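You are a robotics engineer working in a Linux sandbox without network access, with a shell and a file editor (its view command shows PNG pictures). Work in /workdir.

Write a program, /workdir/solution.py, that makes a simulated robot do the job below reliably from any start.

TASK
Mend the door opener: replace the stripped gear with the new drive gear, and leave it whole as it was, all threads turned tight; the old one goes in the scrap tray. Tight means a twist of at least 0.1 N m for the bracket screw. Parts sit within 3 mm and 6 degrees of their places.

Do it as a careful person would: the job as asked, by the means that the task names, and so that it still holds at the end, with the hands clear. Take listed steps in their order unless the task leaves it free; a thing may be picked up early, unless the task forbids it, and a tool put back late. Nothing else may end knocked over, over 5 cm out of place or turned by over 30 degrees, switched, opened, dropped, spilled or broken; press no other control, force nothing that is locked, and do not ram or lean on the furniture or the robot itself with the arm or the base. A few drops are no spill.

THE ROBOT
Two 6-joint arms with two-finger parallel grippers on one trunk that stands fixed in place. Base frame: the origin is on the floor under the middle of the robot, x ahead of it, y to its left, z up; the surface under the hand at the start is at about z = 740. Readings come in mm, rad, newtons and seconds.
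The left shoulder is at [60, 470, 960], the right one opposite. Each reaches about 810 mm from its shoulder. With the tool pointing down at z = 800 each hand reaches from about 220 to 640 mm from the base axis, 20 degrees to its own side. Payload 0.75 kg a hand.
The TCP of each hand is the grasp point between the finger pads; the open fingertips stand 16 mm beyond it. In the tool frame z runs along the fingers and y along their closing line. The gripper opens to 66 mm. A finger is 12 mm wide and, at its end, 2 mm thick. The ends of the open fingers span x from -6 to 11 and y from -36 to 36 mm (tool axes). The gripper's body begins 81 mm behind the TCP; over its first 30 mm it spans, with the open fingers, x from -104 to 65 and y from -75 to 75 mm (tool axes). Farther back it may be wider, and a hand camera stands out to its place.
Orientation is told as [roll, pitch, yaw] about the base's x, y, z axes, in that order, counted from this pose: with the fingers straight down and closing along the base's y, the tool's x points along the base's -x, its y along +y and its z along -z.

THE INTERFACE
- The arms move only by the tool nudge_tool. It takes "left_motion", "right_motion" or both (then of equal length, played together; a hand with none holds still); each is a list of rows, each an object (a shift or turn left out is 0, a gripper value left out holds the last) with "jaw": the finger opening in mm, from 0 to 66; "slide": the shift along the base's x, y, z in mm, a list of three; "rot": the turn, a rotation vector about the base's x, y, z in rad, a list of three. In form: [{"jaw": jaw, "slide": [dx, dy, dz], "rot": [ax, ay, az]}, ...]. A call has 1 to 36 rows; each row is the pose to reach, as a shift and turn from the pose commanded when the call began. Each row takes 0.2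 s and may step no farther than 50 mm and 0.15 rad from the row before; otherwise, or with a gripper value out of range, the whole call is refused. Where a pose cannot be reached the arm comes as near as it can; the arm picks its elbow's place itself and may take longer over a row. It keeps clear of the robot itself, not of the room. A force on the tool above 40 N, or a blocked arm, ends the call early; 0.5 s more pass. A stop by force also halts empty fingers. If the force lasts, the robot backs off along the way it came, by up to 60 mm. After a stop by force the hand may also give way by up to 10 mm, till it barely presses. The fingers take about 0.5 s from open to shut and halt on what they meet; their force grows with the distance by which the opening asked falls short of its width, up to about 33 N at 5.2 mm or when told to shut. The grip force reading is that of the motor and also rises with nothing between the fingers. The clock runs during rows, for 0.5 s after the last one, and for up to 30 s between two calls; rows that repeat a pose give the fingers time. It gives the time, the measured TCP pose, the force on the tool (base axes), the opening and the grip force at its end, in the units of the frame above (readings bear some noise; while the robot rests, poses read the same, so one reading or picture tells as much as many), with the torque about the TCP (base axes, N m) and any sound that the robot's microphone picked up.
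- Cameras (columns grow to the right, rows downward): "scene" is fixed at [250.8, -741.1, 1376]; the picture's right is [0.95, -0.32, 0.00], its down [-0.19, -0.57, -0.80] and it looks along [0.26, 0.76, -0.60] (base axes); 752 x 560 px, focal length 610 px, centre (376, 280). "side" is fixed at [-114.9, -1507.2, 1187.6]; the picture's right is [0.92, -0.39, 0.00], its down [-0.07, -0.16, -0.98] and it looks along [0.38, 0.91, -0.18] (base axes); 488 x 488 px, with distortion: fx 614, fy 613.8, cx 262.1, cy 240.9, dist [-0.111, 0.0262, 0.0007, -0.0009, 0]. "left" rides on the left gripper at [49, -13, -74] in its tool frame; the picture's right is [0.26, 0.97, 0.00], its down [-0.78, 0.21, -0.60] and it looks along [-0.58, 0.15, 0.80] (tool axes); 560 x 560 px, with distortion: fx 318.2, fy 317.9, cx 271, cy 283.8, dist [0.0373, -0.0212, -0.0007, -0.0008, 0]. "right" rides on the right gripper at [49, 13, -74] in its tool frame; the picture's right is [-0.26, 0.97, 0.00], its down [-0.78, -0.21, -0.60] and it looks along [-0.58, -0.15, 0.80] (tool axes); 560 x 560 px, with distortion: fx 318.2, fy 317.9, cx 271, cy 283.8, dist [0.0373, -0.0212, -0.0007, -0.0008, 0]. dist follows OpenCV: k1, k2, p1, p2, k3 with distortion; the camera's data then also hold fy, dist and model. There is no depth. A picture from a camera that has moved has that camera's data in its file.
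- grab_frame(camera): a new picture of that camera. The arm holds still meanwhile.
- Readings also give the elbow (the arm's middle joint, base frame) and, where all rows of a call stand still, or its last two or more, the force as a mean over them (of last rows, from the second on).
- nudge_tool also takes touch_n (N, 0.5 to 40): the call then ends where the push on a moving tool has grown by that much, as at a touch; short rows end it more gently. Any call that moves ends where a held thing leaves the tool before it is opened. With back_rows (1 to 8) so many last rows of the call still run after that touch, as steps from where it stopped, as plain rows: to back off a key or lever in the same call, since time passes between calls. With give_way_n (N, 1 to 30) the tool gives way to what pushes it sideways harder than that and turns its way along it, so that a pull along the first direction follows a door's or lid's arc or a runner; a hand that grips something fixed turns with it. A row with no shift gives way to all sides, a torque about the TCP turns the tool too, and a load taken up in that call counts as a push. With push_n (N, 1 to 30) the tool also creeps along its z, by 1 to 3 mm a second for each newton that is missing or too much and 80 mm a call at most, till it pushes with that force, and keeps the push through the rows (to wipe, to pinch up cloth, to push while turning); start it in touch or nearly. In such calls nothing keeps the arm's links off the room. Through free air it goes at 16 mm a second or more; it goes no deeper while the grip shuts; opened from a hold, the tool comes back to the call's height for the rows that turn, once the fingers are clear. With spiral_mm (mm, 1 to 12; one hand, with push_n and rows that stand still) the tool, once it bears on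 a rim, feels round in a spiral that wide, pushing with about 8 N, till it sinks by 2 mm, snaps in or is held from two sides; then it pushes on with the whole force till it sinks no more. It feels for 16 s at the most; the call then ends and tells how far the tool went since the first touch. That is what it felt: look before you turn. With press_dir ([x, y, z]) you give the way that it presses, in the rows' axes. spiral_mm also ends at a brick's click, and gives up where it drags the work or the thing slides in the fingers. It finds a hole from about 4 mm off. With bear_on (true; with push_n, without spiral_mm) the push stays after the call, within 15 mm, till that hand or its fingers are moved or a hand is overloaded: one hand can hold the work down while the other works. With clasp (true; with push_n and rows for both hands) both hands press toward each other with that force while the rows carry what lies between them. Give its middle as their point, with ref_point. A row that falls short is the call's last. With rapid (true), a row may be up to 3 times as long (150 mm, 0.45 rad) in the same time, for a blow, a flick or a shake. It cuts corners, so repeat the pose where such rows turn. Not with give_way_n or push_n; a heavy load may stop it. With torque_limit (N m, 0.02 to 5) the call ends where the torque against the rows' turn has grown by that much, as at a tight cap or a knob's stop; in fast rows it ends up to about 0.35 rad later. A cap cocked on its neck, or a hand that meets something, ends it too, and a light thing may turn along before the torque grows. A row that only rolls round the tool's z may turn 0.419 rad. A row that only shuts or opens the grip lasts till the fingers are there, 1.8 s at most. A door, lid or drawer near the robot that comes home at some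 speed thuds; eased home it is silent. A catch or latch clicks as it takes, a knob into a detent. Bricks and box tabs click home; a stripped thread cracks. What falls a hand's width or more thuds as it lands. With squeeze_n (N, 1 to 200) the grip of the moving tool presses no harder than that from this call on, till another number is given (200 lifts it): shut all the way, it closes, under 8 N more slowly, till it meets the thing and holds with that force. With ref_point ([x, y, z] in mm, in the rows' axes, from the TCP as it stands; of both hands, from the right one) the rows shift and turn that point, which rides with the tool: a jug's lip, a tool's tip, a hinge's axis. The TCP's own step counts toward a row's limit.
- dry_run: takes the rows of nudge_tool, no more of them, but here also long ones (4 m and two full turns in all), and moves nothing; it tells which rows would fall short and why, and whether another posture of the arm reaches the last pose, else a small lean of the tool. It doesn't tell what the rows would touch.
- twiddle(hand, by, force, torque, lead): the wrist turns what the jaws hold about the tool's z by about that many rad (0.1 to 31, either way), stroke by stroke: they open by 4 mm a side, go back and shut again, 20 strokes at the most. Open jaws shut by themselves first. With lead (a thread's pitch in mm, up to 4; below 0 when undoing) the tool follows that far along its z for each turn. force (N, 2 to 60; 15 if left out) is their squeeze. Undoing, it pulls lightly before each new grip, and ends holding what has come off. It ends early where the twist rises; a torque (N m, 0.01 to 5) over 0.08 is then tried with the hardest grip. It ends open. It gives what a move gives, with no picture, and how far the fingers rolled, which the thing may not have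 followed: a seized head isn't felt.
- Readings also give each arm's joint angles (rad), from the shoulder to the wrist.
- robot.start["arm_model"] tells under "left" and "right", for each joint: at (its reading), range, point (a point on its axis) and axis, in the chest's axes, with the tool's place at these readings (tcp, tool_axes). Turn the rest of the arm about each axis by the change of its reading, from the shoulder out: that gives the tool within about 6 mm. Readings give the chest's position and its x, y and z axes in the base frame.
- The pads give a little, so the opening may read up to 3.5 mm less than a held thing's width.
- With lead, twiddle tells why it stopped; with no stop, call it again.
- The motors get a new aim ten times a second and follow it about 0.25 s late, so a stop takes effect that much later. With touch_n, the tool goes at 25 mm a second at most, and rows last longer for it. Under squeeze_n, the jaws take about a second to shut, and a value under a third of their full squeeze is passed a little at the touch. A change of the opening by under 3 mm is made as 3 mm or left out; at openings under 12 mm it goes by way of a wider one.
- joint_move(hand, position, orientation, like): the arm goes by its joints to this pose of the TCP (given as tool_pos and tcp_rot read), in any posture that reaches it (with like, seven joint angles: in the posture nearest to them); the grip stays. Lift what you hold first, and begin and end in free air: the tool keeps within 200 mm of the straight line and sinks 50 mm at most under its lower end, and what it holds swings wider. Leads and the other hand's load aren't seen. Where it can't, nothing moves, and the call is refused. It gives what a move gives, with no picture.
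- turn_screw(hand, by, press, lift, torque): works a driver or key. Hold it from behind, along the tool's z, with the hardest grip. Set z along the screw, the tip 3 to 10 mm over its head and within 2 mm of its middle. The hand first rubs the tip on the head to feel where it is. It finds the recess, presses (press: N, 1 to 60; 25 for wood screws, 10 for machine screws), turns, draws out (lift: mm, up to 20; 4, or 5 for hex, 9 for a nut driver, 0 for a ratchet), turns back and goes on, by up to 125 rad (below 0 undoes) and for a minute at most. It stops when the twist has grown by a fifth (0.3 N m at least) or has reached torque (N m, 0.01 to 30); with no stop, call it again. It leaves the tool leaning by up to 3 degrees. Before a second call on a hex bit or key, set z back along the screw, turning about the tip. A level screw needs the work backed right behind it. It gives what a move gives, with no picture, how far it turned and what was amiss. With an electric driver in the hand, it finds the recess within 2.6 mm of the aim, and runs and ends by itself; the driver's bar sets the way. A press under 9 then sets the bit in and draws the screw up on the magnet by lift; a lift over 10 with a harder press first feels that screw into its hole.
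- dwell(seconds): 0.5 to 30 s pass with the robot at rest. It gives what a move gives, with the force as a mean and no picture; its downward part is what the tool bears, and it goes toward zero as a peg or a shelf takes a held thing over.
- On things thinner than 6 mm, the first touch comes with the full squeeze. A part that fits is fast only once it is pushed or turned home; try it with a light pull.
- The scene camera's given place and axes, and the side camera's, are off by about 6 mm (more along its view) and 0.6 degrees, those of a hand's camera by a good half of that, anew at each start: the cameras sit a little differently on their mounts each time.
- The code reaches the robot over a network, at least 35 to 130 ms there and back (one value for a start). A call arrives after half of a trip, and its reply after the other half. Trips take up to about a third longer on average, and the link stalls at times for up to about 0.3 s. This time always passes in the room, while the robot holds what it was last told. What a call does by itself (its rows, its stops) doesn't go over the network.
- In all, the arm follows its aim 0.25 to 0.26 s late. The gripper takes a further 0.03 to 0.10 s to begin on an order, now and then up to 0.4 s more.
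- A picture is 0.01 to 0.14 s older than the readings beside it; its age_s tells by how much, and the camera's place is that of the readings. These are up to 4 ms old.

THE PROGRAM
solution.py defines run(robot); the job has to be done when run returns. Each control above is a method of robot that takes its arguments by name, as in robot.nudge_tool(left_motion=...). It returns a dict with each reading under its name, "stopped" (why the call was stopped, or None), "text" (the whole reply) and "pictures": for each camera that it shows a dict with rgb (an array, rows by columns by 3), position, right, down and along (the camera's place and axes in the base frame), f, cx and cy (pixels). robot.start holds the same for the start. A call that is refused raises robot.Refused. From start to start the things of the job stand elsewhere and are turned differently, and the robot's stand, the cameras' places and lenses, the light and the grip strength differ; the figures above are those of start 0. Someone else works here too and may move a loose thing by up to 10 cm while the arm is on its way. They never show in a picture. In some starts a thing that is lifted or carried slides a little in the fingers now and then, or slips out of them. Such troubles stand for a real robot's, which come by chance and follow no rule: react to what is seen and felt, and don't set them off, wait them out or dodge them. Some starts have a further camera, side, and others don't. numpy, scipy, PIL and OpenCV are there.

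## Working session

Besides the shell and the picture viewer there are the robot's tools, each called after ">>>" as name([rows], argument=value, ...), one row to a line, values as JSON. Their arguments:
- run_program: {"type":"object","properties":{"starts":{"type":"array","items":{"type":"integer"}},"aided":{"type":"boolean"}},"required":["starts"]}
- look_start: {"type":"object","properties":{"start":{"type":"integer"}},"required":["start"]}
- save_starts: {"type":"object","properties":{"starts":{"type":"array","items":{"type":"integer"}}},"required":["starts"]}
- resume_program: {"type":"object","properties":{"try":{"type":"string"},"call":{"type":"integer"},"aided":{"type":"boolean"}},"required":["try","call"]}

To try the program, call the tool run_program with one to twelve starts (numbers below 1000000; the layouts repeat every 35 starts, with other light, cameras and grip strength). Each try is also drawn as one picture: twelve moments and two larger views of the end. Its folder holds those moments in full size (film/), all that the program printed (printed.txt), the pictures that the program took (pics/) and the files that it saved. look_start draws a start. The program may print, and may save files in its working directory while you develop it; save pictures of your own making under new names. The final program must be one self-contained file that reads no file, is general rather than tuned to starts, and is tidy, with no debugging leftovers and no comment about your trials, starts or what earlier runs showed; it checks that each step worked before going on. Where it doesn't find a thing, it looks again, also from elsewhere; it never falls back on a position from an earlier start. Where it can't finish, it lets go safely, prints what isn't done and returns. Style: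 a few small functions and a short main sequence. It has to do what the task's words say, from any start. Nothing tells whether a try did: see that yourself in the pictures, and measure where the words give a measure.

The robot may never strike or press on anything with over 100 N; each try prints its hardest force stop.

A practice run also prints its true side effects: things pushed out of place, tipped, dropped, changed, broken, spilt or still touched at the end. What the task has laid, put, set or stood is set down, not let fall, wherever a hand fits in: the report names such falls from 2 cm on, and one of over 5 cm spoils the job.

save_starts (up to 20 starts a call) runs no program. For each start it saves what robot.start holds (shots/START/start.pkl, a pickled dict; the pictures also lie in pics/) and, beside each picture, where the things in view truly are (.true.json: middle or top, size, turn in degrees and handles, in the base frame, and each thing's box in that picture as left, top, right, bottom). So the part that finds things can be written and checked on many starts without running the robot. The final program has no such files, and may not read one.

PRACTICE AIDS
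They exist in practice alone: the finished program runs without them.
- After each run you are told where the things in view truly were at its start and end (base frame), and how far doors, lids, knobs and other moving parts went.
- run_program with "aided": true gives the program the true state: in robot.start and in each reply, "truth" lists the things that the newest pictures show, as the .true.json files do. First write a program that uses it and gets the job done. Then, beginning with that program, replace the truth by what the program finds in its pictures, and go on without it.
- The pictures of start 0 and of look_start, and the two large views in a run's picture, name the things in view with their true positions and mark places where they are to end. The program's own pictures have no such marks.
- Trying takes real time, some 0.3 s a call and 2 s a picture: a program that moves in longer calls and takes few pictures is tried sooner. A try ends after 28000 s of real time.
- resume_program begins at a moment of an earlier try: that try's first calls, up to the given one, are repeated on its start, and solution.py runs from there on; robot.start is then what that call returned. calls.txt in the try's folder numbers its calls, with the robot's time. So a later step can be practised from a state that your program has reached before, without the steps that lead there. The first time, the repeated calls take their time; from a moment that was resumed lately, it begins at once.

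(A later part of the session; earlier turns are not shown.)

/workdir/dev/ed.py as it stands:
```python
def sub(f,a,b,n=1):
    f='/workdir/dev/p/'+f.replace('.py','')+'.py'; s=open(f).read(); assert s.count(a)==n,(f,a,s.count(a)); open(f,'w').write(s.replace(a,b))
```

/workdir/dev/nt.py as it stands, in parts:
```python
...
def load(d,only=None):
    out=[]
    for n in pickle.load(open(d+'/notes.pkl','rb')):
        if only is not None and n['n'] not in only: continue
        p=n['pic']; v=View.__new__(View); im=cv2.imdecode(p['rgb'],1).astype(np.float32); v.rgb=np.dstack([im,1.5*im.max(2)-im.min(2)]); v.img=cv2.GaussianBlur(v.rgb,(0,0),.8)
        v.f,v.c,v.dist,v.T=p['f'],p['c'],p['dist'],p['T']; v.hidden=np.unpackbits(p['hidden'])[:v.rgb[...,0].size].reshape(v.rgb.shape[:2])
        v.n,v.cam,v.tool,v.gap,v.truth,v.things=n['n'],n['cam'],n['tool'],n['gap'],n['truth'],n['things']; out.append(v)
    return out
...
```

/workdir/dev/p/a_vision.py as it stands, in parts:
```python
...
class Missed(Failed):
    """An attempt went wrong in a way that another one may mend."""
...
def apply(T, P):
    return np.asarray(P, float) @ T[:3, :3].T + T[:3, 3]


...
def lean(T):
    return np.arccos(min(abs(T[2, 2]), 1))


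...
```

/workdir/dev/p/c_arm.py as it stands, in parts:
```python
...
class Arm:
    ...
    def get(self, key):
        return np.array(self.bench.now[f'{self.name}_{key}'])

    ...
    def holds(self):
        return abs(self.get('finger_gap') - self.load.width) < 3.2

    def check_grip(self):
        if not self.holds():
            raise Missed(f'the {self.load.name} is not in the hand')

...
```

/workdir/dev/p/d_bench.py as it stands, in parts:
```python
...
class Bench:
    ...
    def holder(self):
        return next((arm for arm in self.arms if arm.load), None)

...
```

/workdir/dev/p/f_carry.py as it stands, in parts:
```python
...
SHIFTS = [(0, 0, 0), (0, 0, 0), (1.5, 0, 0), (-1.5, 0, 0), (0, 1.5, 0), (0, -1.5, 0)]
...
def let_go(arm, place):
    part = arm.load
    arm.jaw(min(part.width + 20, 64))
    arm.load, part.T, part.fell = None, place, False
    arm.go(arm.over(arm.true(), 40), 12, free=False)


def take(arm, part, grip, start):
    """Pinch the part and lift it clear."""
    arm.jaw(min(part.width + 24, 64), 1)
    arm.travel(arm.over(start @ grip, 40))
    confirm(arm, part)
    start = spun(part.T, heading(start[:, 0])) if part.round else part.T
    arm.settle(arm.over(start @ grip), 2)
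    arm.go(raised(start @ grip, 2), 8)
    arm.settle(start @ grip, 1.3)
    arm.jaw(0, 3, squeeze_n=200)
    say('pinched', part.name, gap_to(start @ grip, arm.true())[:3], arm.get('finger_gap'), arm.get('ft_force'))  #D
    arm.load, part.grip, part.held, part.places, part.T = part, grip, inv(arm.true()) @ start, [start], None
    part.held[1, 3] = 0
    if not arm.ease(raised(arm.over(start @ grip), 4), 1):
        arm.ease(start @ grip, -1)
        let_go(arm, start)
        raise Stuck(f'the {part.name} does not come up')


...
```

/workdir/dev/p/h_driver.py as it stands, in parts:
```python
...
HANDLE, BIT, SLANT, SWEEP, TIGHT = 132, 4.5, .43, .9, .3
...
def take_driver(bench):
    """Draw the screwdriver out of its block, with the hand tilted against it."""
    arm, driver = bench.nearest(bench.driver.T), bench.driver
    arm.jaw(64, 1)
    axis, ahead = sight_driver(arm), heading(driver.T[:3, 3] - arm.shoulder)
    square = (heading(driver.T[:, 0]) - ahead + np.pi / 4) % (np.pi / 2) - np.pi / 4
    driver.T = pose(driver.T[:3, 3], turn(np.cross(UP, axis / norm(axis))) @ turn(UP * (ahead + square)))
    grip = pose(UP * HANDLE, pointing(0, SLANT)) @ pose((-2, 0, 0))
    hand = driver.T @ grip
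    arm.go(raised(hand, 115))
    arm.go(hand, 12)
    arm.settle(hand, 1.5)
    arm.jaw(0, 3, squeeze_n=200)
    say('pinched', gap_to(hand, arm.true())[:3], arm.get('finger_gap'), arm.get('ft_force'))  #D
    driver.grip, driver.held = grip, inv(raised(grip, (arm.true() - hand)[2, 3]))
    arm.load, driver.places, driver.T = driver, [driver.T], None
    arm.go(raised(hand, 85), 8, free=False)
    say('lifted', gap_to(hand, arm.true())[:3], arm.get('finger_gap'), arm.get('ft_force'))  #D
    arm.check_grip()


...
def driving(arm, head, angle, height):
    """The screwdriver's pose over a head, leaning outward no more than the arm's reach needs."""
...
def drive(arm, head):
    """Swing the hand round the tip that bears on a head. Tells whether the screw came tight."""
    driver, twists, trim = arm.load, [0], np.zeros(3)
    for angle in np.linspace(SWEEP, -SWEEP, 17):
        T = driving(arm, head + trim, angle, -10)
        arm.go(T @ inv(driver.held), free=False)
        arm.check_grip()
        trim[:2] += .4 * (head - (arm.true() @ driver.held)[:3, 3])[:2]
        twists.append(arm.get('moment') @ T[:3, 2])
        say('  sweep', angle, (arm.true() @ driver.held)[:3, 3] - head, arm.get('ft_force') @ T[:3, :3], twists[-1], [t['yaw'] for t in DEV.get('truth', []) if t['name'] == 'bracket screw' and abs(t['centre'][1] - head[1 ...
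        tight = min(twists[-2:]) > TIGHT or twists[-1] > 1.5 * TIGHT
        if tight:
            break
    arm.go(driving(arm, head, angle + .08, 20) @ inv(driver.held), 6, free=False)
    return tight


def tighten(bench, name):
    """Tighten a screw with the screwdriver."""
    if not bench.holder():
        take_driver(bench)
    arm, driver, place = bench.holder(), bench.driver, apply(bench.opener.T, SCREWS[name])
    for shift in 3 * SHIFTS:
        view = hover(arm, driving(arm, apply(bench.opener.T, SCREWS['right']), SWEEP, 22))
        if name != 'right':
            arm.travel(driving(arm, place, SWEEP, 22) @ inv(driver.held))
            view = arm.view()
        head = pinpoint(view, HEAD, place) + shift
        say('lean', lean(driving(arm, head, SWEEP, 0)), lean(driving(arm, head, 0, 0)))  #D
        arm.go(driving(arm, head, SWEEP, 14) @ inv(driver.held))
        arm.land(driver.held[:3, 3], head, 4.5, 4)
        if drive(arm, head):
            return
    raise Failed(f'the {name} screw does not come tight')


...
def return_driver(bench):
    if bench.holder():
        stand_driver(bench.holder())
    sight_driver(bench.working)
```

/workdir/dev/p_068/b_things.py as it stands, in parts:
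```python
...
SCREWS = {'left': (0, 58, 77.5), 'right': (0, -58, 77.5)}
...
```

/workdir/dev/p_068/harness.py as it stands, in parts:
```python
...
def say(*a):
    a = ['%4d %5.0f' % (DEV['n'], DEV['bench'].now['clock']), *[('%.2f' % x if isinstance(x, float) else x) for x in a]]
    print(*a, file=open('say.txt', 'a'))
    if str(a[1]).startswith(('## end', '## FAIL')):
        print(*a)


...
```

```bash
cd /workdir/dev; cat sw.py; awk '/## 11/,0' /workdir/runs/072_start143/say.txt | grep -v "land \|route\|locate" | cut -c1-190 | head -130
```

```text
"""sw.py run : short account of the driver work"""
import sys,glob,re
for d in sorted(glob.glob(f'/workdir/runs/{int(sys.argv[1]):03d}_*')):
    print('==',d[-12:]); row=[]; on=False
    for l in open(d+'/say.txt'):
        if 'tighten' in l: on=True
        if '## 14' in l: on=False
        if not on: continue
        w=l.split()
        if len(w)<3: continue
        if w[2]=='sweep':
            m=re.findall(r'\[([^\]]*)\]',l); p=[float(x) for x in m[0].split()]; f=float(m[1].split()[2]); t=l.split(']')[2].split('[')[0].strip()
            row.append((p,f,t,m[2] if len(m)>2 else '')); continue
        if row:
            print('     xy',' '.join('%.1f'%((p[0]**2+p[1]**2)**.5) for p,*_ in row)); print('     z ',' '.join('%.1f'%p[2] for p,*_ in row)); print('     f ',' '.join('%.0f'%r[1] for r in row)); print('     t ',' '.join(r[2][1:] if r[2][0]=='0' else r[2] for r in row),'|',row[0][3],row[-1][3]); row=[]
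        if w[2] in ('##','tip','landed','lean','MISSED','STOPPED','pinched','stood','pinpoint','block') or 'v' in sys.argv and w[2]=='land': print(l.rstrip()[:120])
 655  1075 ## 11 tighten the right screw
 660  1085 block [ 0.07 -0.5   0.31] 0.90
 660  1085    * cross screwdriver [352.0, -187.0, 848.0] -95.00 86
 660  1085    * screw block [334.0, -126.0, 775.0] -77.00 0
 660  1085 driver [  4.86   0.04 195.  ]
 663  1093 pinched [-0.57 -0.34 -2.73] 22.7 [-2.9 -2.1  2.8]
 664  1096 lifted [-1.09 -1.34 83.76] 22.7 [ 1.   1.2 -4.9]
 670  1104 dark [246.39  48.06] [10 12] 0.44150576
 670  1104 tip [ 54.47   0.76 118.14] [448.09  -4.24 834.72]
 670  1104    * cross screwdriver [450.0, -4.0, 938.0] 18.00 87
 670  1104 pinpoint [ 0.07 -0.16  0.  ] 0.75
 670  1104 lean 0.01 0.00
 679  1115     landed [-0.16  1.22  0.59] [-9.7 -9.6 -0.5] 7
 680  1116   sweep 0.90 [-0.33  2.75  0.06] [  6.8  -10.67   6.37] 0.05 [-100.0]
 681  1118   sweep 0.79 [-0.02  2.69  0.02] [  8.68 -10.26   4.9 ] 0.09 [-100.0]
 682  1120   sweep 0.68 [-0.08  1.86 -0.05] [ 4.97 -3.4   0.8 ] 0.00 [-100.0]
 683  1122   sweep 0.56 [ 0.27  0.99 -0.28] [10.63 -7.05  4.6 ] 0.03 [-100.0]
 684  1123   sweep 0.45 [-0.27  0.29 -0.6 ] [ 5.73 -3.92  1.6 ] -0.06 [-100.0]
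 685  1125   sweep 0.34 [ 0.13 -0.04 -1.18] [11.07 -4.18  3.3 ] 0.06 [-100.0]
 686  1127   sweep 0.22 [-0.1  -0.19 -1.1 ] [12.11 -4.16  3.3 ] 0.09 [-100.0]
 687  1129   sweep 0.11 [-0.24 -0.5  -1.19] [2.   0.24 3.4 ] 0.14 [-106.0]
 688  1130   sweep 0.00 [ 0.38  0.31 -1.18] [-4.88  1.01  5.3 ] 0.16 [-112.0]
 689  1132   sweep -0.11 [-0.15 -0.33 -1.22] [ 2.62 -0.01  9.7 ] 0.27 [-118.0]
 690  1134   sweep -0.22 [-0.58 -0.83 -1.18] [-5.16 -2.49  5.8 ] 0.39 [-124.0]
 691  1136   sweep -0.34 [-0.77 -0.62 -1.1 ] [-7.9  -3.09  6.1 ] 0.43 [-130.0]
 692  1138 ## 12 tighten the left screw
 698  1145 dark [249.08  55.9 ] [8 8] 0.5798052
 698  1145 tip [ 51.13   1.02 119.57] [449.13   2.15 835.42]
 698  1145    * cross screwdriver [450.0, -1.0, 938.0] 39.00 86
 703  1152 pinpoint [0.14 0.21 0.  ] 1.00
 703  1152 lean 0.30 0.21
 715  1167     landed [-0.21 -0.44  0.76] [1.5 2.5 2.2] 10
 716  1168   sweep 0.90 [-0.06  4.75  0.7 ] [ 3.96 -6.07 10.85] 0.07 [-43.0]
 717  1170   sweep 0.79 [0.15 4.56 0.64] [-5.69  8.59  8.19] -0.06 [-43.0]
 718  1171   sweep 0.68 [0.05 2.04 0.41] [ 8.41 -6.9  -1.02] -0.00 [-43.0]
 719  1173   sweep 0.56 [ 0.36  1.26 -0.08] [-2.65  2.9   6.95] -0.03 [-43.0]
 720  1175   sweep 0.45 [ 0.26 -1.05 -0.32] [13.6  -7.   -0.65] 0.06 [-43.0]
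 721  1177   sweep 0.34 [ 0.18  0.06 -0.37] [-0.89 -0.51  7.61] 0.06 [-43.0]
 722  1178   sweep 0.22 [-0.27 -2.02 -0.69] [-6.75  2.24  6.13] -0.06 [-43.0]
 723  1180   sweep 0.11 [ 0.5   0.24 -0.08] [ 8.06 -1.02  8.25] 0.03 [-43.0]
 724  1182   sweep 0.00 [-0.33 -0.69 -0.33] [-5.99  0.11  6.14] -0.04 [-43.0]
 725  1184   sweep -0.11 [-1.28 -1.53 -0.55] [-4.6  -1.25  0.34] -0.03 [-43.0]
 726  1186   sweep -0.22 [ 0.64  0.86 -0.07] [-5.27 -1.55  7.81] 0.01 [-43.0]
 727  1187   sweep -0.34 [-0.43 -0.28 -1.04] [-9.64 -4.07  4.88] 0.01 [-43.0]
 728  1189   sweep -0.45 [ 0.52  0.38 -0.48] [8.71 4.52 2.12] 0.13 [-47.0]
 729  1191   sweep -0.56 [-0.47  0.1  -0.91] [-4.28 -3.98  6.86] 0.16 [-53.0]
 730  1193   sweep -0.67 [ 0.58  0.72 -0.28] [-4.48 -5.48  7.12] 0.25 [-59.0]
 731  1194   sweep -0.79 [ 1.05  0.96 -0.29] [ 0.88 -0.89  7.39] 0.30 [-65.0]
 732  1196   sweep -0.90 [0.59 0.68 0.16] [-1.02 -3.8   7.19] 0.27 [-69.0]
 741  1210 dark [252.23  70.14] [8 7] 0.5857096
 741  1210 tip [ 44.95   0.67 121.93] [449.52   3.37 839.95]
 741  1210    * cross screwdriver [450.0, -4.0, 940.0] 54.00 85
 746  1218 pinpoint [0.12 0.1  0.  ] 1.00
 746  1218 lean 0.32 0.24
 756  1230     landed [0.24 0.12 3.09] [ -7.9 -11.7   4.6] 8
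 757  1231   sweep 0.90 [0.41 3.33 3.66] [ 1.59 -2.18 15.54] 0.05 [-70.0]
 758  1232   sweep 0.79 [-0.02  3.53  3.43] [-3.82  3.81 14.24] 0.05 [-70.0]
 759  1234   sweep 0.68 [-0.28  2.97  3.3 ] [-6.95  7.19  9.7 ] -0.04 [-70.0]
 760  1235   sweep 0.56 [0.09 2.95 3.36] [ 0.74 -0.14  2.4 ] -0.01 [-70.0]
 761  1237   sweep 0.45 [0.21 2.07 3.13] [-6.76  5.37  5.87] -0.06 [-70.0]
 762  1239   sweep 0.34 [0.39 2.18 3.17] [12.54 -5.48  1.94] 0.01 [-70.0]
 763  1241   sweep 0.22 [0.38 1.61 2.96] [10.65 -2.81  7.27] -0.00 [-70.0]
 764  1242   sweep 0.11 [-0.63 -0.43  2.94] [11.06 -1.1  -2.28] -0.08 [-70.0]
 765  1244   sweep 0.00 [-1.08 -1.45  2.17] [-7.4   0.02  6.16] 0.02 [-70.0]
 766  1246   sweep -0.11 [-1.14 -0.93  2.18] [ 6.43 -0.13 12.1 ] -0.01 [-70.0]
 767  1248   sweep -0.22 [-0.65  0.15  2.56] [ 6.89  1.34 11.81] 0.02 [-69.0]
 768  1250   sweep -0.34 [-0.73  0.17  2.69] [-8.77 -4.36  5.67] 0.02 [-69.0]
 769  1252   sweep -0.45 [-0.69  0.27  2.53] [-0.93  0.06  8.13] 0.02 [-69.0]
 770  1253   sweep -0.56 [-0.5   0.36  2.87] [9.36 6.65 5.33] -0.06 [-69.0]
 771  1255   sweep -0.67 [-0.78  0.55  2.68] [-8.28 -8.25  8.61] 0.03 [-69.0]
 772  1257   sweep -0.79 [-0.66  0.91  2.55] [ 2.29  3.06 10.56] 0.04 [-69.0]
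 773  1259   sweep -0.90 [-0.41  1.09  2.71] [ 0.34  0.85 10.85] 0.05 [-69.0]
 782  1272 dark [251.53  68.8 ] [8 7] 0.629888
 782  1272 tip [ 45.66   0.51 121.68] [451.09  -3.33 840.95]
 782  1272    * cross screwdriver [449.0, -7.0, 941.0] 33.00 84
 787  1280 pinpoint [0.05 0.16 0.  ] 1.00
 787  1280 lean 0.32 0.23
 798  1293     landed [1.6  3.54 3.91] [-5.2 -5.6  1.3] 9
 799  1294   sweep 0.90 [5.23 4.44 0.33] [ 3.12 -4.11  5.77] 0.08 [-69.0]
 800  1296   sweep 0.79 [ 4.92  2.3  -0.56] [ 2.25 -2.46  6.21] 0.01 [-69.0]
 801  1298   sweep 0.68 [ 4.91 -1.39 -1.16] [  8.71 -10.07  -0.09] -0.05 [-69.0]
 802  1300   sweep 0.56 [ 4.32 -3.53 -1.86] [ 0.37 -1.28  3.46] -0.03 [-69.0]
 803  1301   sweep 0.45 [ 3.58 -3.06 -2.27] [ 7.28 -6.61  7.27] 0.04 [-69.0]
 804  1302   sweep 0.34 [ 1.6  -3.68 -2.43] [-8.21  3.44  4.34] -0.06 [-69.0]
 805  1304   sweep 0.22 [-0.08 -1.32 -2.4 ] [-0.64 -1.81  1.49] -0.05 [-69.0]
 806  1305   sweep 0.11 [-1.38  0.11 -2.54] [12.48 -3.66  4.5 ] -0.03 [-69.0]
 807  1307   sweep 0.00 [-2.61  0.1  -3.14] [ 1.4  -1.27  6.55] -0.03 [-69.0]
 808  1308   sweep -0.11 [-4.25  0.96 -3.2 ] [ 3.05 -0.79  5.68] -0.04 [-69.0]
 809  1310   sweep -0.22 [-5.38  2.2  -2.94] [-6.34 -1.95  5.45] -0.01 [-69.0]
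 810  1312   sweep -0.34 [-7.41  2.99 -3.18] [-11.15  -3.8    5.56] -0.01 [-69.0]
 811  1313   sweep -0.45 [-6.56  4.84 -3.29] [12.58  7.74  0.75] -0.01 [-69.0]
 812  1315   sweep -0.56 [-7.    4.89 -3.08] [-10.49  -6.62   5.72] 0.01 [-69.0]
 813  1317   sweep -0.67 [-3.99  3.51 -3.1 ] [-9.88 -6.65  5.7 ] 0.04 [-69.0]
 814  1319   sweep -0.79 [-2.53  5.6  -2.94] [6.24 9.54 6.6 ] -0.02 [-69.0]
 815  1320   sweep -0.90 [-0.61  1.16 -2.72] [-6.8  -7.33  5.19] 0.03 [-69.0]
 824  1334 dark [259.47  98.58] [9 9] 0.69192153
 824  1334 tip [ 31.11   0.46 125.95] [446.72  11.1  841.95]
 824  1334    * cross screwdriver [448.0, -6.0, 941.0] 72.00 85
 829  1342 pinpoint [ 0.03  0.01 -0.  ] 1.00
 829  1342 lean 0.32 0.30
 851  1368     landed [0.17 3.01 2.97] [2.7 2.5 6.6] 20
 852  1369   sweep 0.90 [0.05 3.54 2.99] [ 2.78 -3.42 10.76] -0.03 [-69.0]
 853  1370   sweep 0.79 [0.54 3.85 3.04] [ 8.91 -9.69  1.96] 0.08 [-69.0]
 854  1372   sweep 0.68 [0.76 3.51 3.2 ] [ 2.46 -2.47  0.85] 0.25 [-73.0]
 855  1373   sweep 0.56 [2.08 1.33 3.15] [ 9.76 -6.49  4.86] 0.07 [-75.0]
 856  1375   sweep 0.45 [2.57 0.76 3.65] [-0.05 -0.52 11.67] 0.01 [-75.0]
 857  1377   sweep 0.34 [ 1.93 -1.08  2.53] [-5.72  3.47  6.86] -0.01 [-75.0]
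 858  1379   sweep 0.22 [ 1.51 -1.48  2.49] [13.29 -3.69  1.94] 0.02 [-75.0]
 859  1380   sweep 0.11 [ 0.98 -0.35  2.21] [ 8.84 -2.51 10.19] 0.03 [-75.0]
 860  1382   sweep 0.00 [ 0.67 -0.35  2.41] [ 6.38 -1.47  2.64] -0.03 [-75.0]
 861  1383   sweep -0.11 [ 0.23 -0.84  2.11] [8.93 0.5  9.5 ] 0.02 [-75.0]
 862  1385   sweep -0.22 [-1.32 -1.33  1.97] [ 0.55  0.04 -0.89] 0.01 [-75.0]
 863  1386   sweep -0.34 [-1.43 -0.91  1.86] [-11.39  -5.46   9.17] 0.00 [-75.0]
 864  1387   sweep -0.45 [0.55 0.53 2.37] [ 7.17  2.79 10.08] 0.01 [-75.0]
 865  1389   sweep -0.56 [0.64 0.57 2.54] [ 5.99  2.71 10.52] -0.01 [-75.0]
 866  1390   sweep -0.67 [0.33 0.78 2.64] [3.9  1.72 5.59] -0.01 [-75.0]
 867  1391   sweep -0.79 [0.49 0.47 2.38] [-2.91 -3.57  6.89] 0.02 [-75.0]
 868  1392   sweep -0.90 [0.18 0.31 2.33] [-5.65 -9.76  7.81] 0.09 [-75.0]
 877  1404 dark [262.55 112.  ] [ 7 19] 0.73724115
 877  1404 tip [ 24.37   0.28 127.32] [448.2    4.28 842.31]
 877  1404    * cross screwdriver [445.0, -10.0, 941.0] 60.00 83
 882  1412 pinpoint [0.07 0.05 0.  ] 1.00
 882  1412 lean 0.32 0.32
 887  1418     landed [ 0.39 -0.46  4.27] [ 3.2  1.4 10.3] 3
 888  1419   sweep 0.90 [0.12 3.09 5.03] [ 5.19 -6.61  6.59] -0.02 [-75.0]
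 889  1420   sweep 0.79 [0.05 2.6  5.21] [ 7.54 -7.36  5.78] 0.04 [-75.0]
 890  1422   sweep 0.68 [2.28 3.1  5.97] [10.23 -8.95  1.93] 0.03 [-75.0]
 891  1424   sweep 0.56 [1.24 0.81 5.04] [-1.02  0.25  0.86] -0.01 [-75.0]
 892  1426   sweep 0.45 [1.67 0.86 4.55] [12.33 -6.94  1.43] 0.04 [-75.0]
 893  1428   sweep 0.34 [1.88 0.51 4.61] [13.62 -4.96  1.41] -0.03 [-75.0]
```

```bash
cd /workdir/dev; cat > g26.py <<'E'
import sys,glob,re
for r in sys.argv[1:]:
  for d in sorted(glob.glob(f'/workdir/runs/{int(r):03d}_*')):
    out=[];cur=None;tip=None
    for l in open(d+'/say.txt'):
        w=l.split()
        if len(w)<3: continue
        if w[2]=='##' and 'tighten' in l: out.append(w[6][0].upper())
        if w[2]=='tip': tip=float(re.findall(r'\[([^\]]*)\]',l)[0].split()[0])
        if w[2]=='lean': cur=dict(lean=float(w[4]),tip=tip,s=[]); out.append(cur)
        if w[2]=='sweep' and cur:
            m=re.findall(r'\[([^\]]*)\]',l); cur['s'].append((float(w[3]),float(l.split(']')[2].split('[')[0]),float(m[2].split(',')[0]) if len(m)>2 and m[2] else 0))
    def f(c):
        if isinstance(c,str): return c
        s=c['s']
        if not s: return '(-)'
        eng=[a for (a,t,y),(_,_,y0) in zip(s[1:],s) if abs(y-y0)>2]
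        return '(%.2f x%.0f %s t%.2f)'%(c['lean'],c['tip'],'e%.1f:%d'%(eng[0],len(eng)) if eng else '--',max(t for _,t,_ in s))
    if out: print(d[-12:],' '.join(map(f,out[:12])))
E
python3 g26.py 57 59 68 72
```

```text
/057_start10 R (0.00 x55 e0.3:8 t0.09) (0.00 x54 e0.5:6 t0.47) L (0.01 x53 e0.3:6 t0.47)
/057_start12 R (0.00 x54 e0.3:6 t0.48) L (0.02 x55 e-0.1:4 t0.40)
/057_start13 R (0.00 x63 e0.7:6 t0.37) L (0.03 x61 e0.2:5 t0.41)
/057_start14 R (0.00 x57 e0.2:11 t0.08) (0.00 x57 e0.7:15 t0.08) (0.00 x57 e-0.7:3 t0.11) (0.00 x58 e0.6:7 t0.11) (0.00 x57 e0.0:8 t0.11) (0.00 x59 e0.5:13 t0.25)
/057_start15 R (0.00 x57 e0.0:6 t0.40) L (0.10 x58 e0.1:6 t0.07) (0.10 x58 e0.8:7 t0.44)
s/057_start2 R (0.00 x56 e0.5:5 t0.42) L (0.19 x56 e0.2:7 t0.36)
s/057_start4 R (0.00 x56 e0.8:13 t0.46) L (0.05 x53 e-0.8:2 t0.26) (0.05 x53 e0.6:3 t0.38)
s/057_start5 R (0.00 x57 e0.0:9 t0.09) (0.00 x58 e0.5:6 t0.46) L (0.00 x57 e-0.7:3 t0.30) (0.00 x56 e0.6:2 t0.36)
s/057_start6 R (0.00 x54 e-0.9:1 t0.19) (0.00 x55 e0.6:4 t0.39) L (0.00 x55 e0.1:6 t0.52)
s/057_start9 R (0.00 x59 e0.3:5 t0.46) L (0.00 x58 e-0.2:5 t0.50)
/059_start18 R (0.00 x55 e-0.3:6 t0.10) (0.00 x55 e0.7:15 t0.11) (0.00 x56 e0.7:15 t0.34) (0.00 x56 e0.6:2 t0.44) L (0.00 x55 e-0.1:7 t0.40)
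/059_start19 R (0.00 x54 e-0.7:3 t0.30) (0.00 x53 e0.6:2 t0.45) L (0.20 x53 e0.3:6 t0.41)
/059_start21 R (0.00 x58 e0.3:7 t0.54) L (0.00 x55 e0.5:6 t0.36)
/059_start23 R (0.00 x49 e0.5:10 t0.10) (0.00 x47 e0.6:14 t0.11) (0.00 x48 e0.5:2 t0.10) (0.00 x50 e0.3:6 t0.39) L (0.00 x49 e0.0:6 t0.33)
/059_start25 R (0.00 x60 e-0.2:7 t0.11) (0.00 x61 e0.8:9 t0.44) L (0.00 x55 -- t0.13) (0.00 x55 e-0.3:6 t0.44)
/059_start27 R (0.00 x58 e0.2:6 t0.44) L (0.00 x57 e0.2:5 t0.44)
/059_start29 R (0.00 x57 e0.5:6 t0.39) L (0.00 x56 e0.5:5 t0.37)
/059_start30 R (0.00 x58 e-0.2:5 t0.40) L (0.00 x56 e-0.2:7 t0.09) (0.00 x57 e0.6:14 t0.11) (0.00 x57 e0.6:14 t0.08) (0.00 x60 e0.7:15 t0.15) (0.00 x59 e0.8:12 t0.40)
/059_start31 R (0.00 x55 e-0.7:3 t0.28) (0.00 x50 e0.6:2 t0.41) L (0.00 x51 e0.2:5 t0.39)
/059_start32 R (0.00 x55 e0.8:6 t0.39) L (0.21 x54 e0.5:5 t0.38)
068_start105 R (0.00 x57 e0.3:5 t0.40) L (0.00 x60 e0.1:9 t0.10) (0.00 x60 e0.8:15 t0.42)
068_start106 R (0.00 x57 e-0.3:3 t0.34) L (0.00 x55 e0.8:6 t0.53)Traceback (most recent call last):
  File "/workdir/dev/g26.py", line 9, in <module>
    if w[2]=='tip': tip=float(re.findall(r'\[([^\]]*)\]',l)[0].split()[0])
                              ~~~~~~~~~~~~~~~~~~~~~~~~~~~~~^^^
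IndexError: list index out of range
```

```bash
cd /workdir/dev; sed -i "s/if w\[2\]=='tip':/if w[2]=='tip' and '[' in l:/" g26.py; python3 g26.py 68 72; python3 sw.py 72 | awk '/start148/,/start152/' | cut -c1-150
```

```text
068_start105 R (0.00 x57 e0.3:5 t0.40) L (0.00 x60 e0.1:9 t0.10) (0.00 x60 e0.8:15 t0.42)
068_start106 R (0.00 x57 e-0.3:3 t0.34) L (0.00 x55 e0.8:6 t0.53)
068_start107 R (0.00 x56 e0.7:5 t0.45) L (0.24 x56 -- t0.21)
068_start109 R
068_start110 R (0.00 x54 e0.2:7 t0.51) L (0.00 x49 e-0.1:5 t0.36)
068_start111 R (0.00 x55 e0.3:4 t0.33) L (0.00 x55 -- t0.08) (0.00 x47 e0.6:4 t0.41)
068_start127 R (0.00 x60 e0.8:7 t0.38) L (0.00 x60 e0.5:3 t0.36)
068_start128 R (0.00 x56 e0.7:4 t0.39) L (0.00 x56 e0.1:6 t0.42)
068_start130 R (0.00 x56 e-0.1:4 t0.43) L (0.00 x56 e0.1:5 t0.47)
068_start131 R (0.00 x51 e0.8:6 t0.47) L (0.05 x51 e0.2:5 t0.41)
068_start137 R (0.00 x54 e-0.3:6 t0.11) (0.00 x55 e0.5:6 t0.43) L (0.18 x56 e-0.6:4 t0.30) (0.18 x55 e0.6:3 t0.47)
072_start107 R (0.00 x59 e-0.1:5 t0.43) L (0.24 x56 e0.3:4 t0.32)
072_start109 R (0.00 x57 e0.2:6 t0.41) L (0.03 x55 e0.1:4 t0.40)
072_start120 R (0.00 x57 e0.1:6 t0.44) L (0.12 x54 e-0.6:4 t0.36) (0.12 x54 e0.6:2 t0.48)
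072_start128 R (0.00 x47 e-0.8:2 t0.29) (0.00 x38 e0.6:2 t0.46) L (0.00 x39 e0.6:3 t0.34)
072_start137 R (0.00 x54 e0.5:5 t0.37) L (0.19 x54 e0.2:5 t0.41)
072_start143 R (0.00 x54 e0.1:5 t0.43) L (0.21 x51 e-0.5:5 t0.30) (0.24 x45 -- t0.05) (0.23 x46 -- t0.08) (0.30 x31 e0.7:1 t0.25) (0.32 x24 -- t0.06) (0.32 x27 -- t0.06) (0.30 x31 -- t0.02) (0.30 x32 -- t0.07) (0.30 x32 -- t0.09)
072_start148 R (0.00 x55 e0.0:9 t0.10) (0.00 x54 e0.7:9 t0.45) L (0.22 x52 e-0.6:4 t0.26) (0.22 x52 -- t0.08) (0.22 x52 e-0.9:1 t0.30) (0.22 x52 e0.6:2 t0.33) (0.23 x50 e0.3:1 t0.52)
072_start152 R (0.00 x56 e0.0:5 t0.53) L (0.06 x56 e-0.2:4 t0.43)
072_start159 R (0.00 x57 e0.3:5 t0.36) L (0.19 x55 e0.5:6 t0.42)
072_start173 R (0.00 x54 e0.6:11 t0.45) L (0.20 x52 e-0.2:4 t0.17) (0.20 x52 e-0.6:2 t0.37)
== 072_start148
 670  1141 ## 11 tighten the right screw
 675  1151 block [-0.91  0.98 -1.25] 0.90
 679  1162 pinched [-0.31 -0.04 -0.89] 25.6 [2.4 1.6 0.2]
 686  1173 tip [ 54.51  -0.11 120.14] [461.66  -2.56 835.89]
 686  1173 pinpoint [-0.09  0.06  0.  ] 0.87
 686  1173 lean 0.03 0.00
 691  1180     landed [0.77 1.69 0.1 ] [2.7 3.1 5.5] 3
     xy 1.8 0.6 0.7 0.5 0.2 0.1 0.6 0.4 0.6 0.5 0.8 0.8 0.7 0.7 0.7 0.8 0.9
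     z  -0.1 -0.8 -0.8 -0.8 -1.2 -1.2 -1.3 -1.3 -2.1 -2.2 -2.1 -2.1 -2.3 -2.3 -2.3 -2.3 -2.4
     f  6 4 3 0 4 3 10 6 5 4 3 4 4 4 4 4 5
     t  .07 .04 .07 .03 .00 .04 .04 .00 .00 .03 .04 .06 .09 .05 .06 .06 .10 | -39.0 -85.0
 715  1218 tip [ 53.83   0.03 120.43] [458.32  -3.56 839.16]
 715  1218 pinpoint [0.07 0.08 0.  ] 0.94
 715  1218 lean 0.04 0.00
 720  1225     landed [-0.22  0.35 -0.39] [0.7 1.1 1.8] 3
     xy 0.9 1.6 1.0 0.9 0.8 0.3 0.5 0.2 0.2 0.9 1.3
     z  -1.1 -1.4 -2.4 -2.4 -2.4 -2.4 -2.6 -2.7 -2.6 -2.6 -2.8
     f  3 10 -0 1 1 2 1 5 7 0 4
     t  .04 .02 .00 .02 .03 .10 .16 .21 .29 .33 .45 | -85.0 -126.0
 732  1247 ## 12 tighten the left screw
 738  1254 tip [ 52.01   0.05 121.2 ] [460.78  -0.81 842.25]
 743  1262 pinpoint [0.01 0.02 0.  ] 0.94
 743  1262 lean 0.32 0.22
 758  1281     landed [ 0.37  0.4  -0.63] [1.  1.3 1.7] 13
     xy 3.7 3.7 1.9 0.2 0.2 0.5 0.4 0.8 1.0 1.1 0.9 0.9 0.5 1.0 1.1 1.2 1.8
     z  -0.2 -0.2 -0.6 -1.0 -1.1 -1.2 -1.1 -1.6 -1.7 -1.7 -1.7 -2.0 -2.3 -2.1 -1.9 -1.7 -1.6
     f  9 8 -3 8 1 3 7 5 5 5 2 7 5 2 6 8 8
     t  .05 -0.07 -0.01 .02 .06 .01 -0.03 .00 .01 -0.01 .04 .06 .13 .05 .19 .24 .26 | -54.0 -74.0
 784  1325 tip [ 52.35   0.21 121.06] [460.46  -2.28 841.09]
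 789  1333 pinpoint [0.11 0.1  0.  ] 0.94
 789  1333 lean 0.32 0.22
 810  1360     landed [ 0.41 -0.41 -0.03] [-6.9 -9.  -1.9] 19
     xy 2.2 3.5 2.8 2.8 0.7 0.4 0.7 1.3 1.6 1.0 0.8 0.7 0.3 0.3 0.8 1.0 1.0
     z  -0.3 -0.1 -0.2 -0.6 -1.0 -1.1 -1.4 -1.4 -1.6 -1.5 -1.4 -1.6 -1.4 -1.7 -1.7 -1.5 -1.4
     f  12 9 -2 9 5 -1 8 5 4 6 7 5 6 6 8 8 8
     t  .05 .04 .03 .01 .04 .03 -0.02 -0.00 .02 .02 .01 .04 .08 .04 -0.07 .08 .06 | -74.0 -74.0
 836  1404 tip [ 52.41   0.14 121.04] [460.81  -3.32 842.17]
 841  1412 pinpoint [-0.08 -0.07 -0.  ] 1.00
 841  1412 lean 0.32 0.22
 851  1425     landed [1.28 1.66 0.93] [-3.6 -3.9  0.3] 8
     xy 4.6 4.7 3.7 3.0 1.3 1.4 1.1 1.1 1.0 1.4 1.3 1.7 1.4 1.5 1.2 0.5 0.6
     z  1.4 0.8 0.4 -0.3 -0.1 -0.2 -0.2 -0.5 -0.6 -0.6 -1.7 -1.4 -1.4 -1.6 -1.9 -2.2 -2.0
     f  11 7 3 3 8 4 4 7 10 4 3 8 5 3 5 7 6
     t  .03 .04 .02 -0.03 .05 .02 .00 -0.00 -0.02 .05 -0.01 -0.08 .04 .08 .05 .16 .30 | -74.0 -79.0
 877  1470 tip [ 52.14   0.48 121.15] [460.67  -4.   841.14]
 882  1477 pinpoint [ 0.01 -0.07  0.  ] 1.00
 882  1477 lean 0.32 0.22
 904  1506     landed [ 1.72  0.59 -0.14] [0.5 0.5 0. ] 20
     xy 3.8 3.7 2.6 1.8 2.9 2.5 2.3 1.9 1.9 1.6 1.1 0.8 0.5 0.4 0.4 0.5 0.4
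     z  -0.0 -0.4 -0.9 -1.0 -1.6 -1.3 -1.5 -1.2 -1.3 -1.6 -1.6 -1.6 -1.6 -1.7 -1.6 -1.7 -1.7
     f  9 8 -1 2 4 7 7 5 5 5 5 7 5 6 7 8 9
     t  .07 -0.00 .15 .33 -0.01 .01 -0.01 .02 -0.01 .01 .00 -0.02 .07 .05 .06 .08 .03 | -80.0 -88.0
 930  1547 tip [ 50.11   0.05 121.97] [461.45  -1.62 839.62]
 935  1555 pinpoint [-0.03  0.04  0.  ] 1.00
 935  1555 lean 0.32 0.23
 944  1567     landed [-0.6  -1.89  0.28] [-6.9 -8.6 -1.8] 7
     xy 0.2 0.7 1.7 2.0 1.1 1.5
     z  0.3 0.5 0.5 -0.5 -0.6 -0.6
     f  10 0 9 7 9 6
     t  .10 .02 .03 .24 .42 .52 | -88.0 -95.0
 951  1578 ## 13 put the screwdriver back
 959  1590 tip [ 41.75   0.1  124.94] [ 335.4  -234.87  837.54]
 959  1590 block [-0.43 -1.94 -0.14] 0.59
 959  1590 pinpoint [0.36 0.7  0.  ] 1.00
 977  1614     landed [ 1.04 -0.57 -5.19] [-1.4 -1.7  0.9] 16
 982  1625 stood [1.12 1.42 3.08] [-5.2 -3.9 13.7]
 987  1634 block [0.81 1.76 0.34] 0.89
== 072_start152
```

```bash
cd /workdir/dev; python3 sw.py 72 | awk '/start143/,/start148/' | cut -c1-150 | tail -42; tail -50 /workdir/runs/072_start143/say.txt | head -5 | cut -c1-150
```

```text
1189  1850 tip [ 38.84  -1.26 123.91] [448.07  -0.8  838.66]
1194  1858 pinpoint [-0.09  0.04  0.  ] 1.00
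1194  1858 lean 0.32 0.26
1210  1877     landed [0.48 0.64 1.35] [-0.4  0.   6.9] 14
     xy 2.0 1.8 1.4 1.5 1.2 1.7 0.8 1.2 1.3 1.5 0.9 1.3 1.4 2.0 2.1 2.8 2.7
     z  1.8 1.8 1.2 1.8 1.8 1.8 2.5 1.8 1.7 1.9 1.3 1.3 1.4 1.3 1.4 0.9 1.3
     f  14 3 11 6 7 7 -2 6 6 5 4 3 5 8 6 7 7
     t  .06 .02 .04 .03 -0.02 .01 -0.05 .02 .08 .01 -0.04 .00 -0.04 .00 -0.00 .06 .05 | -75.0 -75.0
1236  1919 tip [ 37.77  -0.69 124.22] [449.02  -4.01 841.46]
1241  1927 pinpoint [-0.06 -0.02  0.  ] 1.00
1241  1927 lean 0.32 0.27
1249  1936     landed [2.39 2.96 3.46] [-2.3 -3.1  1.7] 6
     xy 7.9 7.1 6.7 5.8 5.8 5.5 3.8 5.9 5.7 2.9 2.8 3.0 5.4 5.1 4.7 3.4 3.7
     z  0.6 -0.5 -0.7 -0.9 -1.0 -0.8 1.6 2.5 2.5 2.7 2.9 2.5 -1.1 -0.7 -0.7 -0.3 -0.4
     f  2 -5 1 -1 -1 -7 -6 5 7 6 5 5 10 5 6 7 8
     t  .04 .03 .07 -0.05 -0.04 .03 .08 -0.05 .02 -0.02 -0.02 .01 -0.07 .01 -0.05 .01 .04 | -75.0 -75.0
1275  1977 tip [ 35.79  -1.24 124.77] [448.01  -3.44 839.74]
1280  1984 pinpoint [-0.09  0.05  0.  ] 1.00
1280  1984 lean 0.32 0.28
1302  2011     landed [-0.09  4.56  3.1 ] [3.6 3.4 7.2] 20
     xy 7.2 6.9 6.8 6.5 6.5 5.7 6.6 11.2 9.3 7.7 7.3 6.9 6.7 6.5 6.0 5.6 5.8
     z  -0.9 -0.5 -0.3 -0.3 -0.0 0.9 2.4 -1.0 -0.9 -0.7 -1.0 -0.9 -0.5 -0.6 -0.7 -0.5 -0.5
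     f  8 -5 -5 -2 -10 -1 -1 -1 6 -0 7 8 5 4 4 6 5
     t  .06 .05 .15 .07 .05 .02 -0.06 .02 .03 -0.01 .02 -0.01 -0.02 -0.00 -0.00 .04 .00 | -75.0 -75.0
1328  2048 tip [ 43.87  -0.65 122.3 ] [450.97 -11.96 839.63]
1333  2055 pinpoint [-0.04 -0.11  0.  ] 1.00
1333  2055 lean 0.32 0.24
1335  2057 MISSED the screwdriver is not in the hand
1344  2070 block [ 0.06  0.06 -0.66] 0.98
1344  2070 MISSED the screwdriver was not seen standing in its block
1351  2078 block [-0.13 -0.06 -0.73] 0.98
1351  2078 MISSED the screwdriver was not seen standing in its block
1358  2086 block [ 0.22 -0.24 -0.39] 0.98
1358  2086 MISSED the screwdriver was not seen standing in its block
1365  2094 block [-0.11  0.13 -0.11] 0.98
1365  2094 MISSED the screwdriver was not seen standing in its block
1372  2102 block [-0.03 -0.08  0.04] 0.98
1372  2102 MISSED the screwdriver was not seen standing in its block
1379  2110 block [ 0.06  0.06 -0.13] 0.98
1379  2110 MISSED the screwdriver was not seen standing in its block
1379  2110 ## FAILED in 12
== 072_start148
1361  2090   locate right [-0.73 -0.05 -0.69] [ 0.02 -0.02  0.06] 0.93 [1.17 1.21 0.82]
1362  2091   route right [array([ 348.,  -45., 1027.]), array([ 346., -161., 1004.])] room 21.00 [15. 15.]
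1365  2094   locate right [0.17 0.12 0.31] [ 0.07  0.05 -0.04] 0.93 [1.11 1.35 1.69]
1365  2094 block [-0.11  0.13 -0.11] 0.98
1365  2094    * screw block [334.0, -126.0, 775.0] -77.00 0
```

```bash
cd /workdir/dev; grep -n "^13[23][0-9] " /workdir/runs/072_start143/say.txt | cut -c1-170 | head -40; python3 - <<'E'
import pickle
L=pickle.load(open('/workdir/runs/072_start143/log.pkl','rb'))
for n,name,kw,r in L:
    if n in (1300,1302,1310,1319,1320,1328,1329,1330,1331,1332,1333,1334,1335,1336): print(n,name,r.get('right_finger_gap'),r.get('stopped'),r.get('heard'),[(t['centre'],t.get('tilt')) for t in r.get('truth',[]) if 'driver' in t['name']])
E
```

```text
1176:1320  2037   route right [array([427.,  79., 956.]), array([414.,  58., 990.]), array([418., -13., 990.]), array([427.,  -3., 983.])] room 1.00 [ 4.65 -1.6 ]
1177:1325  2046   locate right [-0.2  -0.02 -0.29] [-0.06  0.02  0.02] 0.80 [0.45 0.37 0.43]
1178:1325  2046   route right [array([426.,  -4., 982.]), array([440.,  -8., 969.])] room 1.00 [12.45  5.  ]
1179:1328  2048   locate right [-0.06 -0.01  0.14] [-0.03 -0.02  0.01] 0.75 [0.43 0.34 0.36]
1180:1328  2048 dark [250.44  73.19] [7 4] 0.7615495
1181:1328  2048 tip [ 43.87  -0.65 122.3 ] [450.97 -11.96 839.63]
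1182:1328  2048    * cross screwdriver [449.0, -20.0, 941.0] 48.00 83
1183:1328  2048   route right [array([443.,  -9., 969.]), array([ 420.,  -32., 1020.]), array([ 404.,   56., 1020.]), array([424.,  81., 962.])] room 1.00 [11.38  3.02]
1184:1333  2055   locate right [ 0.47 -0.12  0.41] [ 0.08 -0.01 -0.06] 0.61 [0.4  0.37 0.36]
1185:1333  2055 pinpoint [-0.04 -0.11  0.  ] 1.00
1186:1333  2055 lean 0.32 0.24
1187:1334  2056     land [-3.74 -3.4  12.72]
1188:1335  2057 MISSED the screwdriver is not in the hand
1189:1337  2060   route right [array([428.,  85., 978.]), array([ 349.,  -46., 1030.])] room 1.00 [ 15.   -20.43]
1300 nudge_tool 21.0 None None [([439.0, 84.0, 914.0], 74)]
1302 nudge_tool 21.0 None None [([438.0, 88.0, 916.0], 74)]
1310 nudge_tool 21.0 None None [([439.0, 77.0, 912.0], 87)]
1319 nudge_tool 21.0 None None [([429.0, 84.0, 910.0], 103)]
1320 nudge_tool 21.0 None None [([421.0, 80.0, 925.0], 101)]
1328 grab_frame None None None [([449.0, -20.0, 941.0], 83)]
1329 nudge_tool 20.7 None None [([426.0, -43.0, 992.0], 83)]
1330 nudge_tool 20.7 None None [([413.0, 53.0, 990.0], 73)]
1331 nudge_tool 20.7 None None [([435.0, 79.0, 933.0], 73)]
1332 dwell 20.7 None None [([435.0, 79.0, 933.0], 73)]
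1333 grab_frame None None None [([435.0, 79.0, 933.0], 73)]
1334 nudge_tool 20.7 None None [([437.0, 81.0, 925.0], 73)]
1335 nudge_tool 20.7 None None [([439.0, 83.0, 924.0], 73)]
1336 nudge_tool 20.7 None None [([439.0, 83.0, 949.0], 73)]
```

```bash
cd /workdir/dev; python3 - <<'E'
from ed import sub
sub('c_arm.py',"return abs(self.get('finger_gap') - self.load.width) < 3.2","return self.get('finger_gap') > self.load.width - 6")
sub('f_carry.py',"""    part.held[1, 3] = 0
""","""    part.held[1, 3] = 0
    if abs(arm.get('finger_gap') - part.width) > 3.2:
        let_go(arm, start)
        raise Missed(f'the {part.name} was not gripped well')
""")
sub('h_driver.py','''    """Swing the hand round the tip that bears on a head. Tells whether the screw came tight."""
    driver, twists, trim = arm.load, [0], np.zeros(3)
    for angle in np.linspace(SWEEP, -SWEEP, 17):
        T = driving(arm, head + trim, angle, -10)
''','''    """Bear down on a head bit by bit, and swing the hand round the tip. Tells whether the screw came tight."""
    driver, twists, trim = arm.load, [0], np.zeros(3)
    bear = [(SWEEP, height) for height in (-3, -5, -7, -9, -10)]
    for angle, height in bear + [(angle, -10) for angle in np.arange(SWEEP, -SWEEP - .4, -.11)]:
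        T = driving(arm, head + trim, angle, height)
''')
sub('h_driver.py','''        if tight:
            break''','''        if tight or angle < -SWEEP and twists[-1] < TIGHT / 2:
            break''')
sub('h_driver.py','''    if not bench.holder():
        take_driver(bench)
    arm, driver, place = bench.holder(), bench.driver, apply(bench.opener.T, SCREWS[name])
    for shift in 3 * SHIFTS:
''','''    driver, place = bench.driver, apply(bench.opener.T, SCREWS[name])
    for shift in 3 * SHIFTS:
        if bench.holder() and abs(lean(driver.held) - SLANT) > .13:
            return_driver(bench)
        arm = bench.holder() or take_driver(bench)
''')
sub('h_driver.py','''    """Draw the screwdriver out of its block, with the hand tilted against it."""''','''    """Draw the screwdriver out of its block, with the hand tilted against it. Gives the arm."""''')
sub('h_driver.py','''arm.get('ft_force'))  #D
    arm.check_grip()


def dark_tip''','''arm.get('ft_force'))  #D
    arm.check_grip()
    return arm


def dark_tip''')
sub('h_driver.py','"""Tighten a screw with the screwdriver."""','"""Tighten a screw with the screwdriver, which is gripped anew when it has turned in the fingers."""')
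E
cat > x_sw.py <<'E'
def extra(bench):
    pass
E
python3 mp.py from=72:143:12 last=14
```

```text
resume 072_start143 call 692
```

>>> resume_program(try="072_start143", call=692, aided=true)

```text
start 143: the program ran to its end; ended at 1338 s after 142 calls; force stops 0; side effects: none; picture: runs/076_start143/film.png
truly, at the start (base frame, mm): new drive gear middle [480.0, 429.0, 755.0], turned -46.0 degrees; bearing bracket middle [450.0, 60.0, 818.0], turned -90.0 degrees; chain sprocket middle [450.0, 60.0, 833.0], turned -90.0 degrees; bracket screw middle [450.0, 118.0, 811.0], turned -90.0 degrees; bracket screw middle [450.0, 2.0, 811.0], turned -90.0 degrees; shaft cap middle [450.0, 60.0, 851.0], turned -90.0 degrees; stripped gear middle [450.0, 60.0, 789.0], turned -90.0 degrees; scrap tray inside top [545.0, -194.0, 744.0], turned 16.0 degrees; cross screwdriver middle [352.0, -187.0, 848.0], turned -95.0 degrees; screw block middle [334.0, -126.0, 775.0], turned -77.0 degrees; scrap tray middle [545.0, -194.0, 754.0], turned -74.0 degrees
truly, at the end (base frame, mm): new drive gear middle [450.0, 60.0, 789.0], turned -131.0 degrees; bearing bracket middle [450.0, 61.0, 818.0], turned -89.0 degrees; chain sprocket middle [307.0, 172.0, 748.0], turned -87.0 degrees; bracket screw middle [450.0, 118.0, 811.0], turned -82.0 degrees; bracket screw middle [450.0, 2.0, 811.0], turned -130.0 degrees; shaft cap middle [342.0, 67.0, 748.0], turned -99.0 degrees; stripped gear middle [546.0, -192.0, 759.0], turned -110.0 degrees; scrap tray inside top [545.0, -194.0, 744.0], turned 16.0 degrees; cross screwdriver middle [346.0, -187.0, 848.0], turned -39.0 degrees; screw block middle [335.0, -126.0, 775.0], turned -77.0 degrees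; scrap tray middle [545.0, -194.0, 754.0], turned -74.0 degrees
 834  1338 ## end 14 cpu 3.77
```

```bash
cd /workdir/dev; python3 sw.py 76 | cut -c1-170; python3 mp.py only=0,11,12,13
```

```text
== 076_start143
 692  1138 ## 12 tighten the left screw
 698  1145 tip [ 51.16   0.98 119.56] [448.51   1.22 838.23]
 703  1152 pinpoint [0.16 0.31 0.  ] 1.00
 703  1152 lean 0.30 0.21
 725  1179     landed [-0.45 -0.68  0.3 ] [-6.  -6.6 -1.2] 20
     xy 0.6 2.2 2.3 2.7 2.9 2.9 0.1 0.8 1.6 0.6 0.1 0.6 0.5 1.2 1.1 1.4 1.3 0.6 0.6 0.7 0.6 0.7 2.3
     z  -0.1 0.2 0.4 0.3 0.3 0.3 -0.2 -0.5 -0.8 -0.3 -0.1 -0.2 -0.2 -0.1 -0.4 -0.6 -0.3 -1.0 -0.8 -0.6 -0.3 -0.1 0.1
     f  6 6 2 7 9 7 1 8 9 6 6 9 3 9 9 6 7 8 6 9 7 8 10
     t  .05 .05 .06 -0.06 .03 .07 .05 -0.06 .08 -0.01 -0.02 .03 -0.02 .02 -0.02 .04 -0.02 .10 .17 .18 .23 .28 .04 | -43.0 -71.0
 757  1227 tip [ 48.31   0.77 120.69] [449.9   -0.93 839.22]
 762  1235 pinpoint [0.05 0.18 0.  ] 1.00
 762  1235 lean 0.31 0.22
 769  1244     landed [0.63 0.81 4.19] [-8.  -9.5  4.4] 5
     xy 3.5 3.6 4.1 4.1 3.6 2.4 2.2 2.7 2.2 1.8 1.8 1.1 1.4 1.4 1.5 1.7 1.5 1.5 1.6 1.2 0.9 1.3 1.4 1.3
     z  4.1 4.2 4.3 4.3 4.2 4.2 4.1 1.7 2.2 2.2 2.3 2.3 2.4 2.4 2.6 2.6 2.5 2.7 2.5 2.8 2.8 2.1 2.4 2.6
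     f  6 5 9 6 6 5 7 7 6 9 7 9 6 8 7 10 10 11 9 12 11 10 11 8
     t  .07 -0.03 .04 -0.07 -0.05 -0.11 -0.03 .13 -0.04 .02 .01 -0.00 -0.05 .01 -0.04 -0.02 -0.00 .02 .03 -0.01 .01 .20 .30 .43 | -71.0 -82.0
 794  1284 ## 13 put the screwdriver back
 802  1293 tip [ 48.94   0.95 120.45] [ 324.43 -178.04  840.45]
 802  1293 block [-1.5  -0.03 -1.33] 0.74
 802  1293 pinpoint [ 0.93 -0.07  0.  ] 0.88
 824  1320     landed [ 0.43 -0.25 -5.79] [-1.7 -2.3 -0.4] 20
 829  1330 stood [1.63 2.17 2.95] [-5.1 -3.3 18.3]
 834  1338 block [1.79 0.31 0.75] 0.87
 834  1338 ## end 14 cpu 3.77
```

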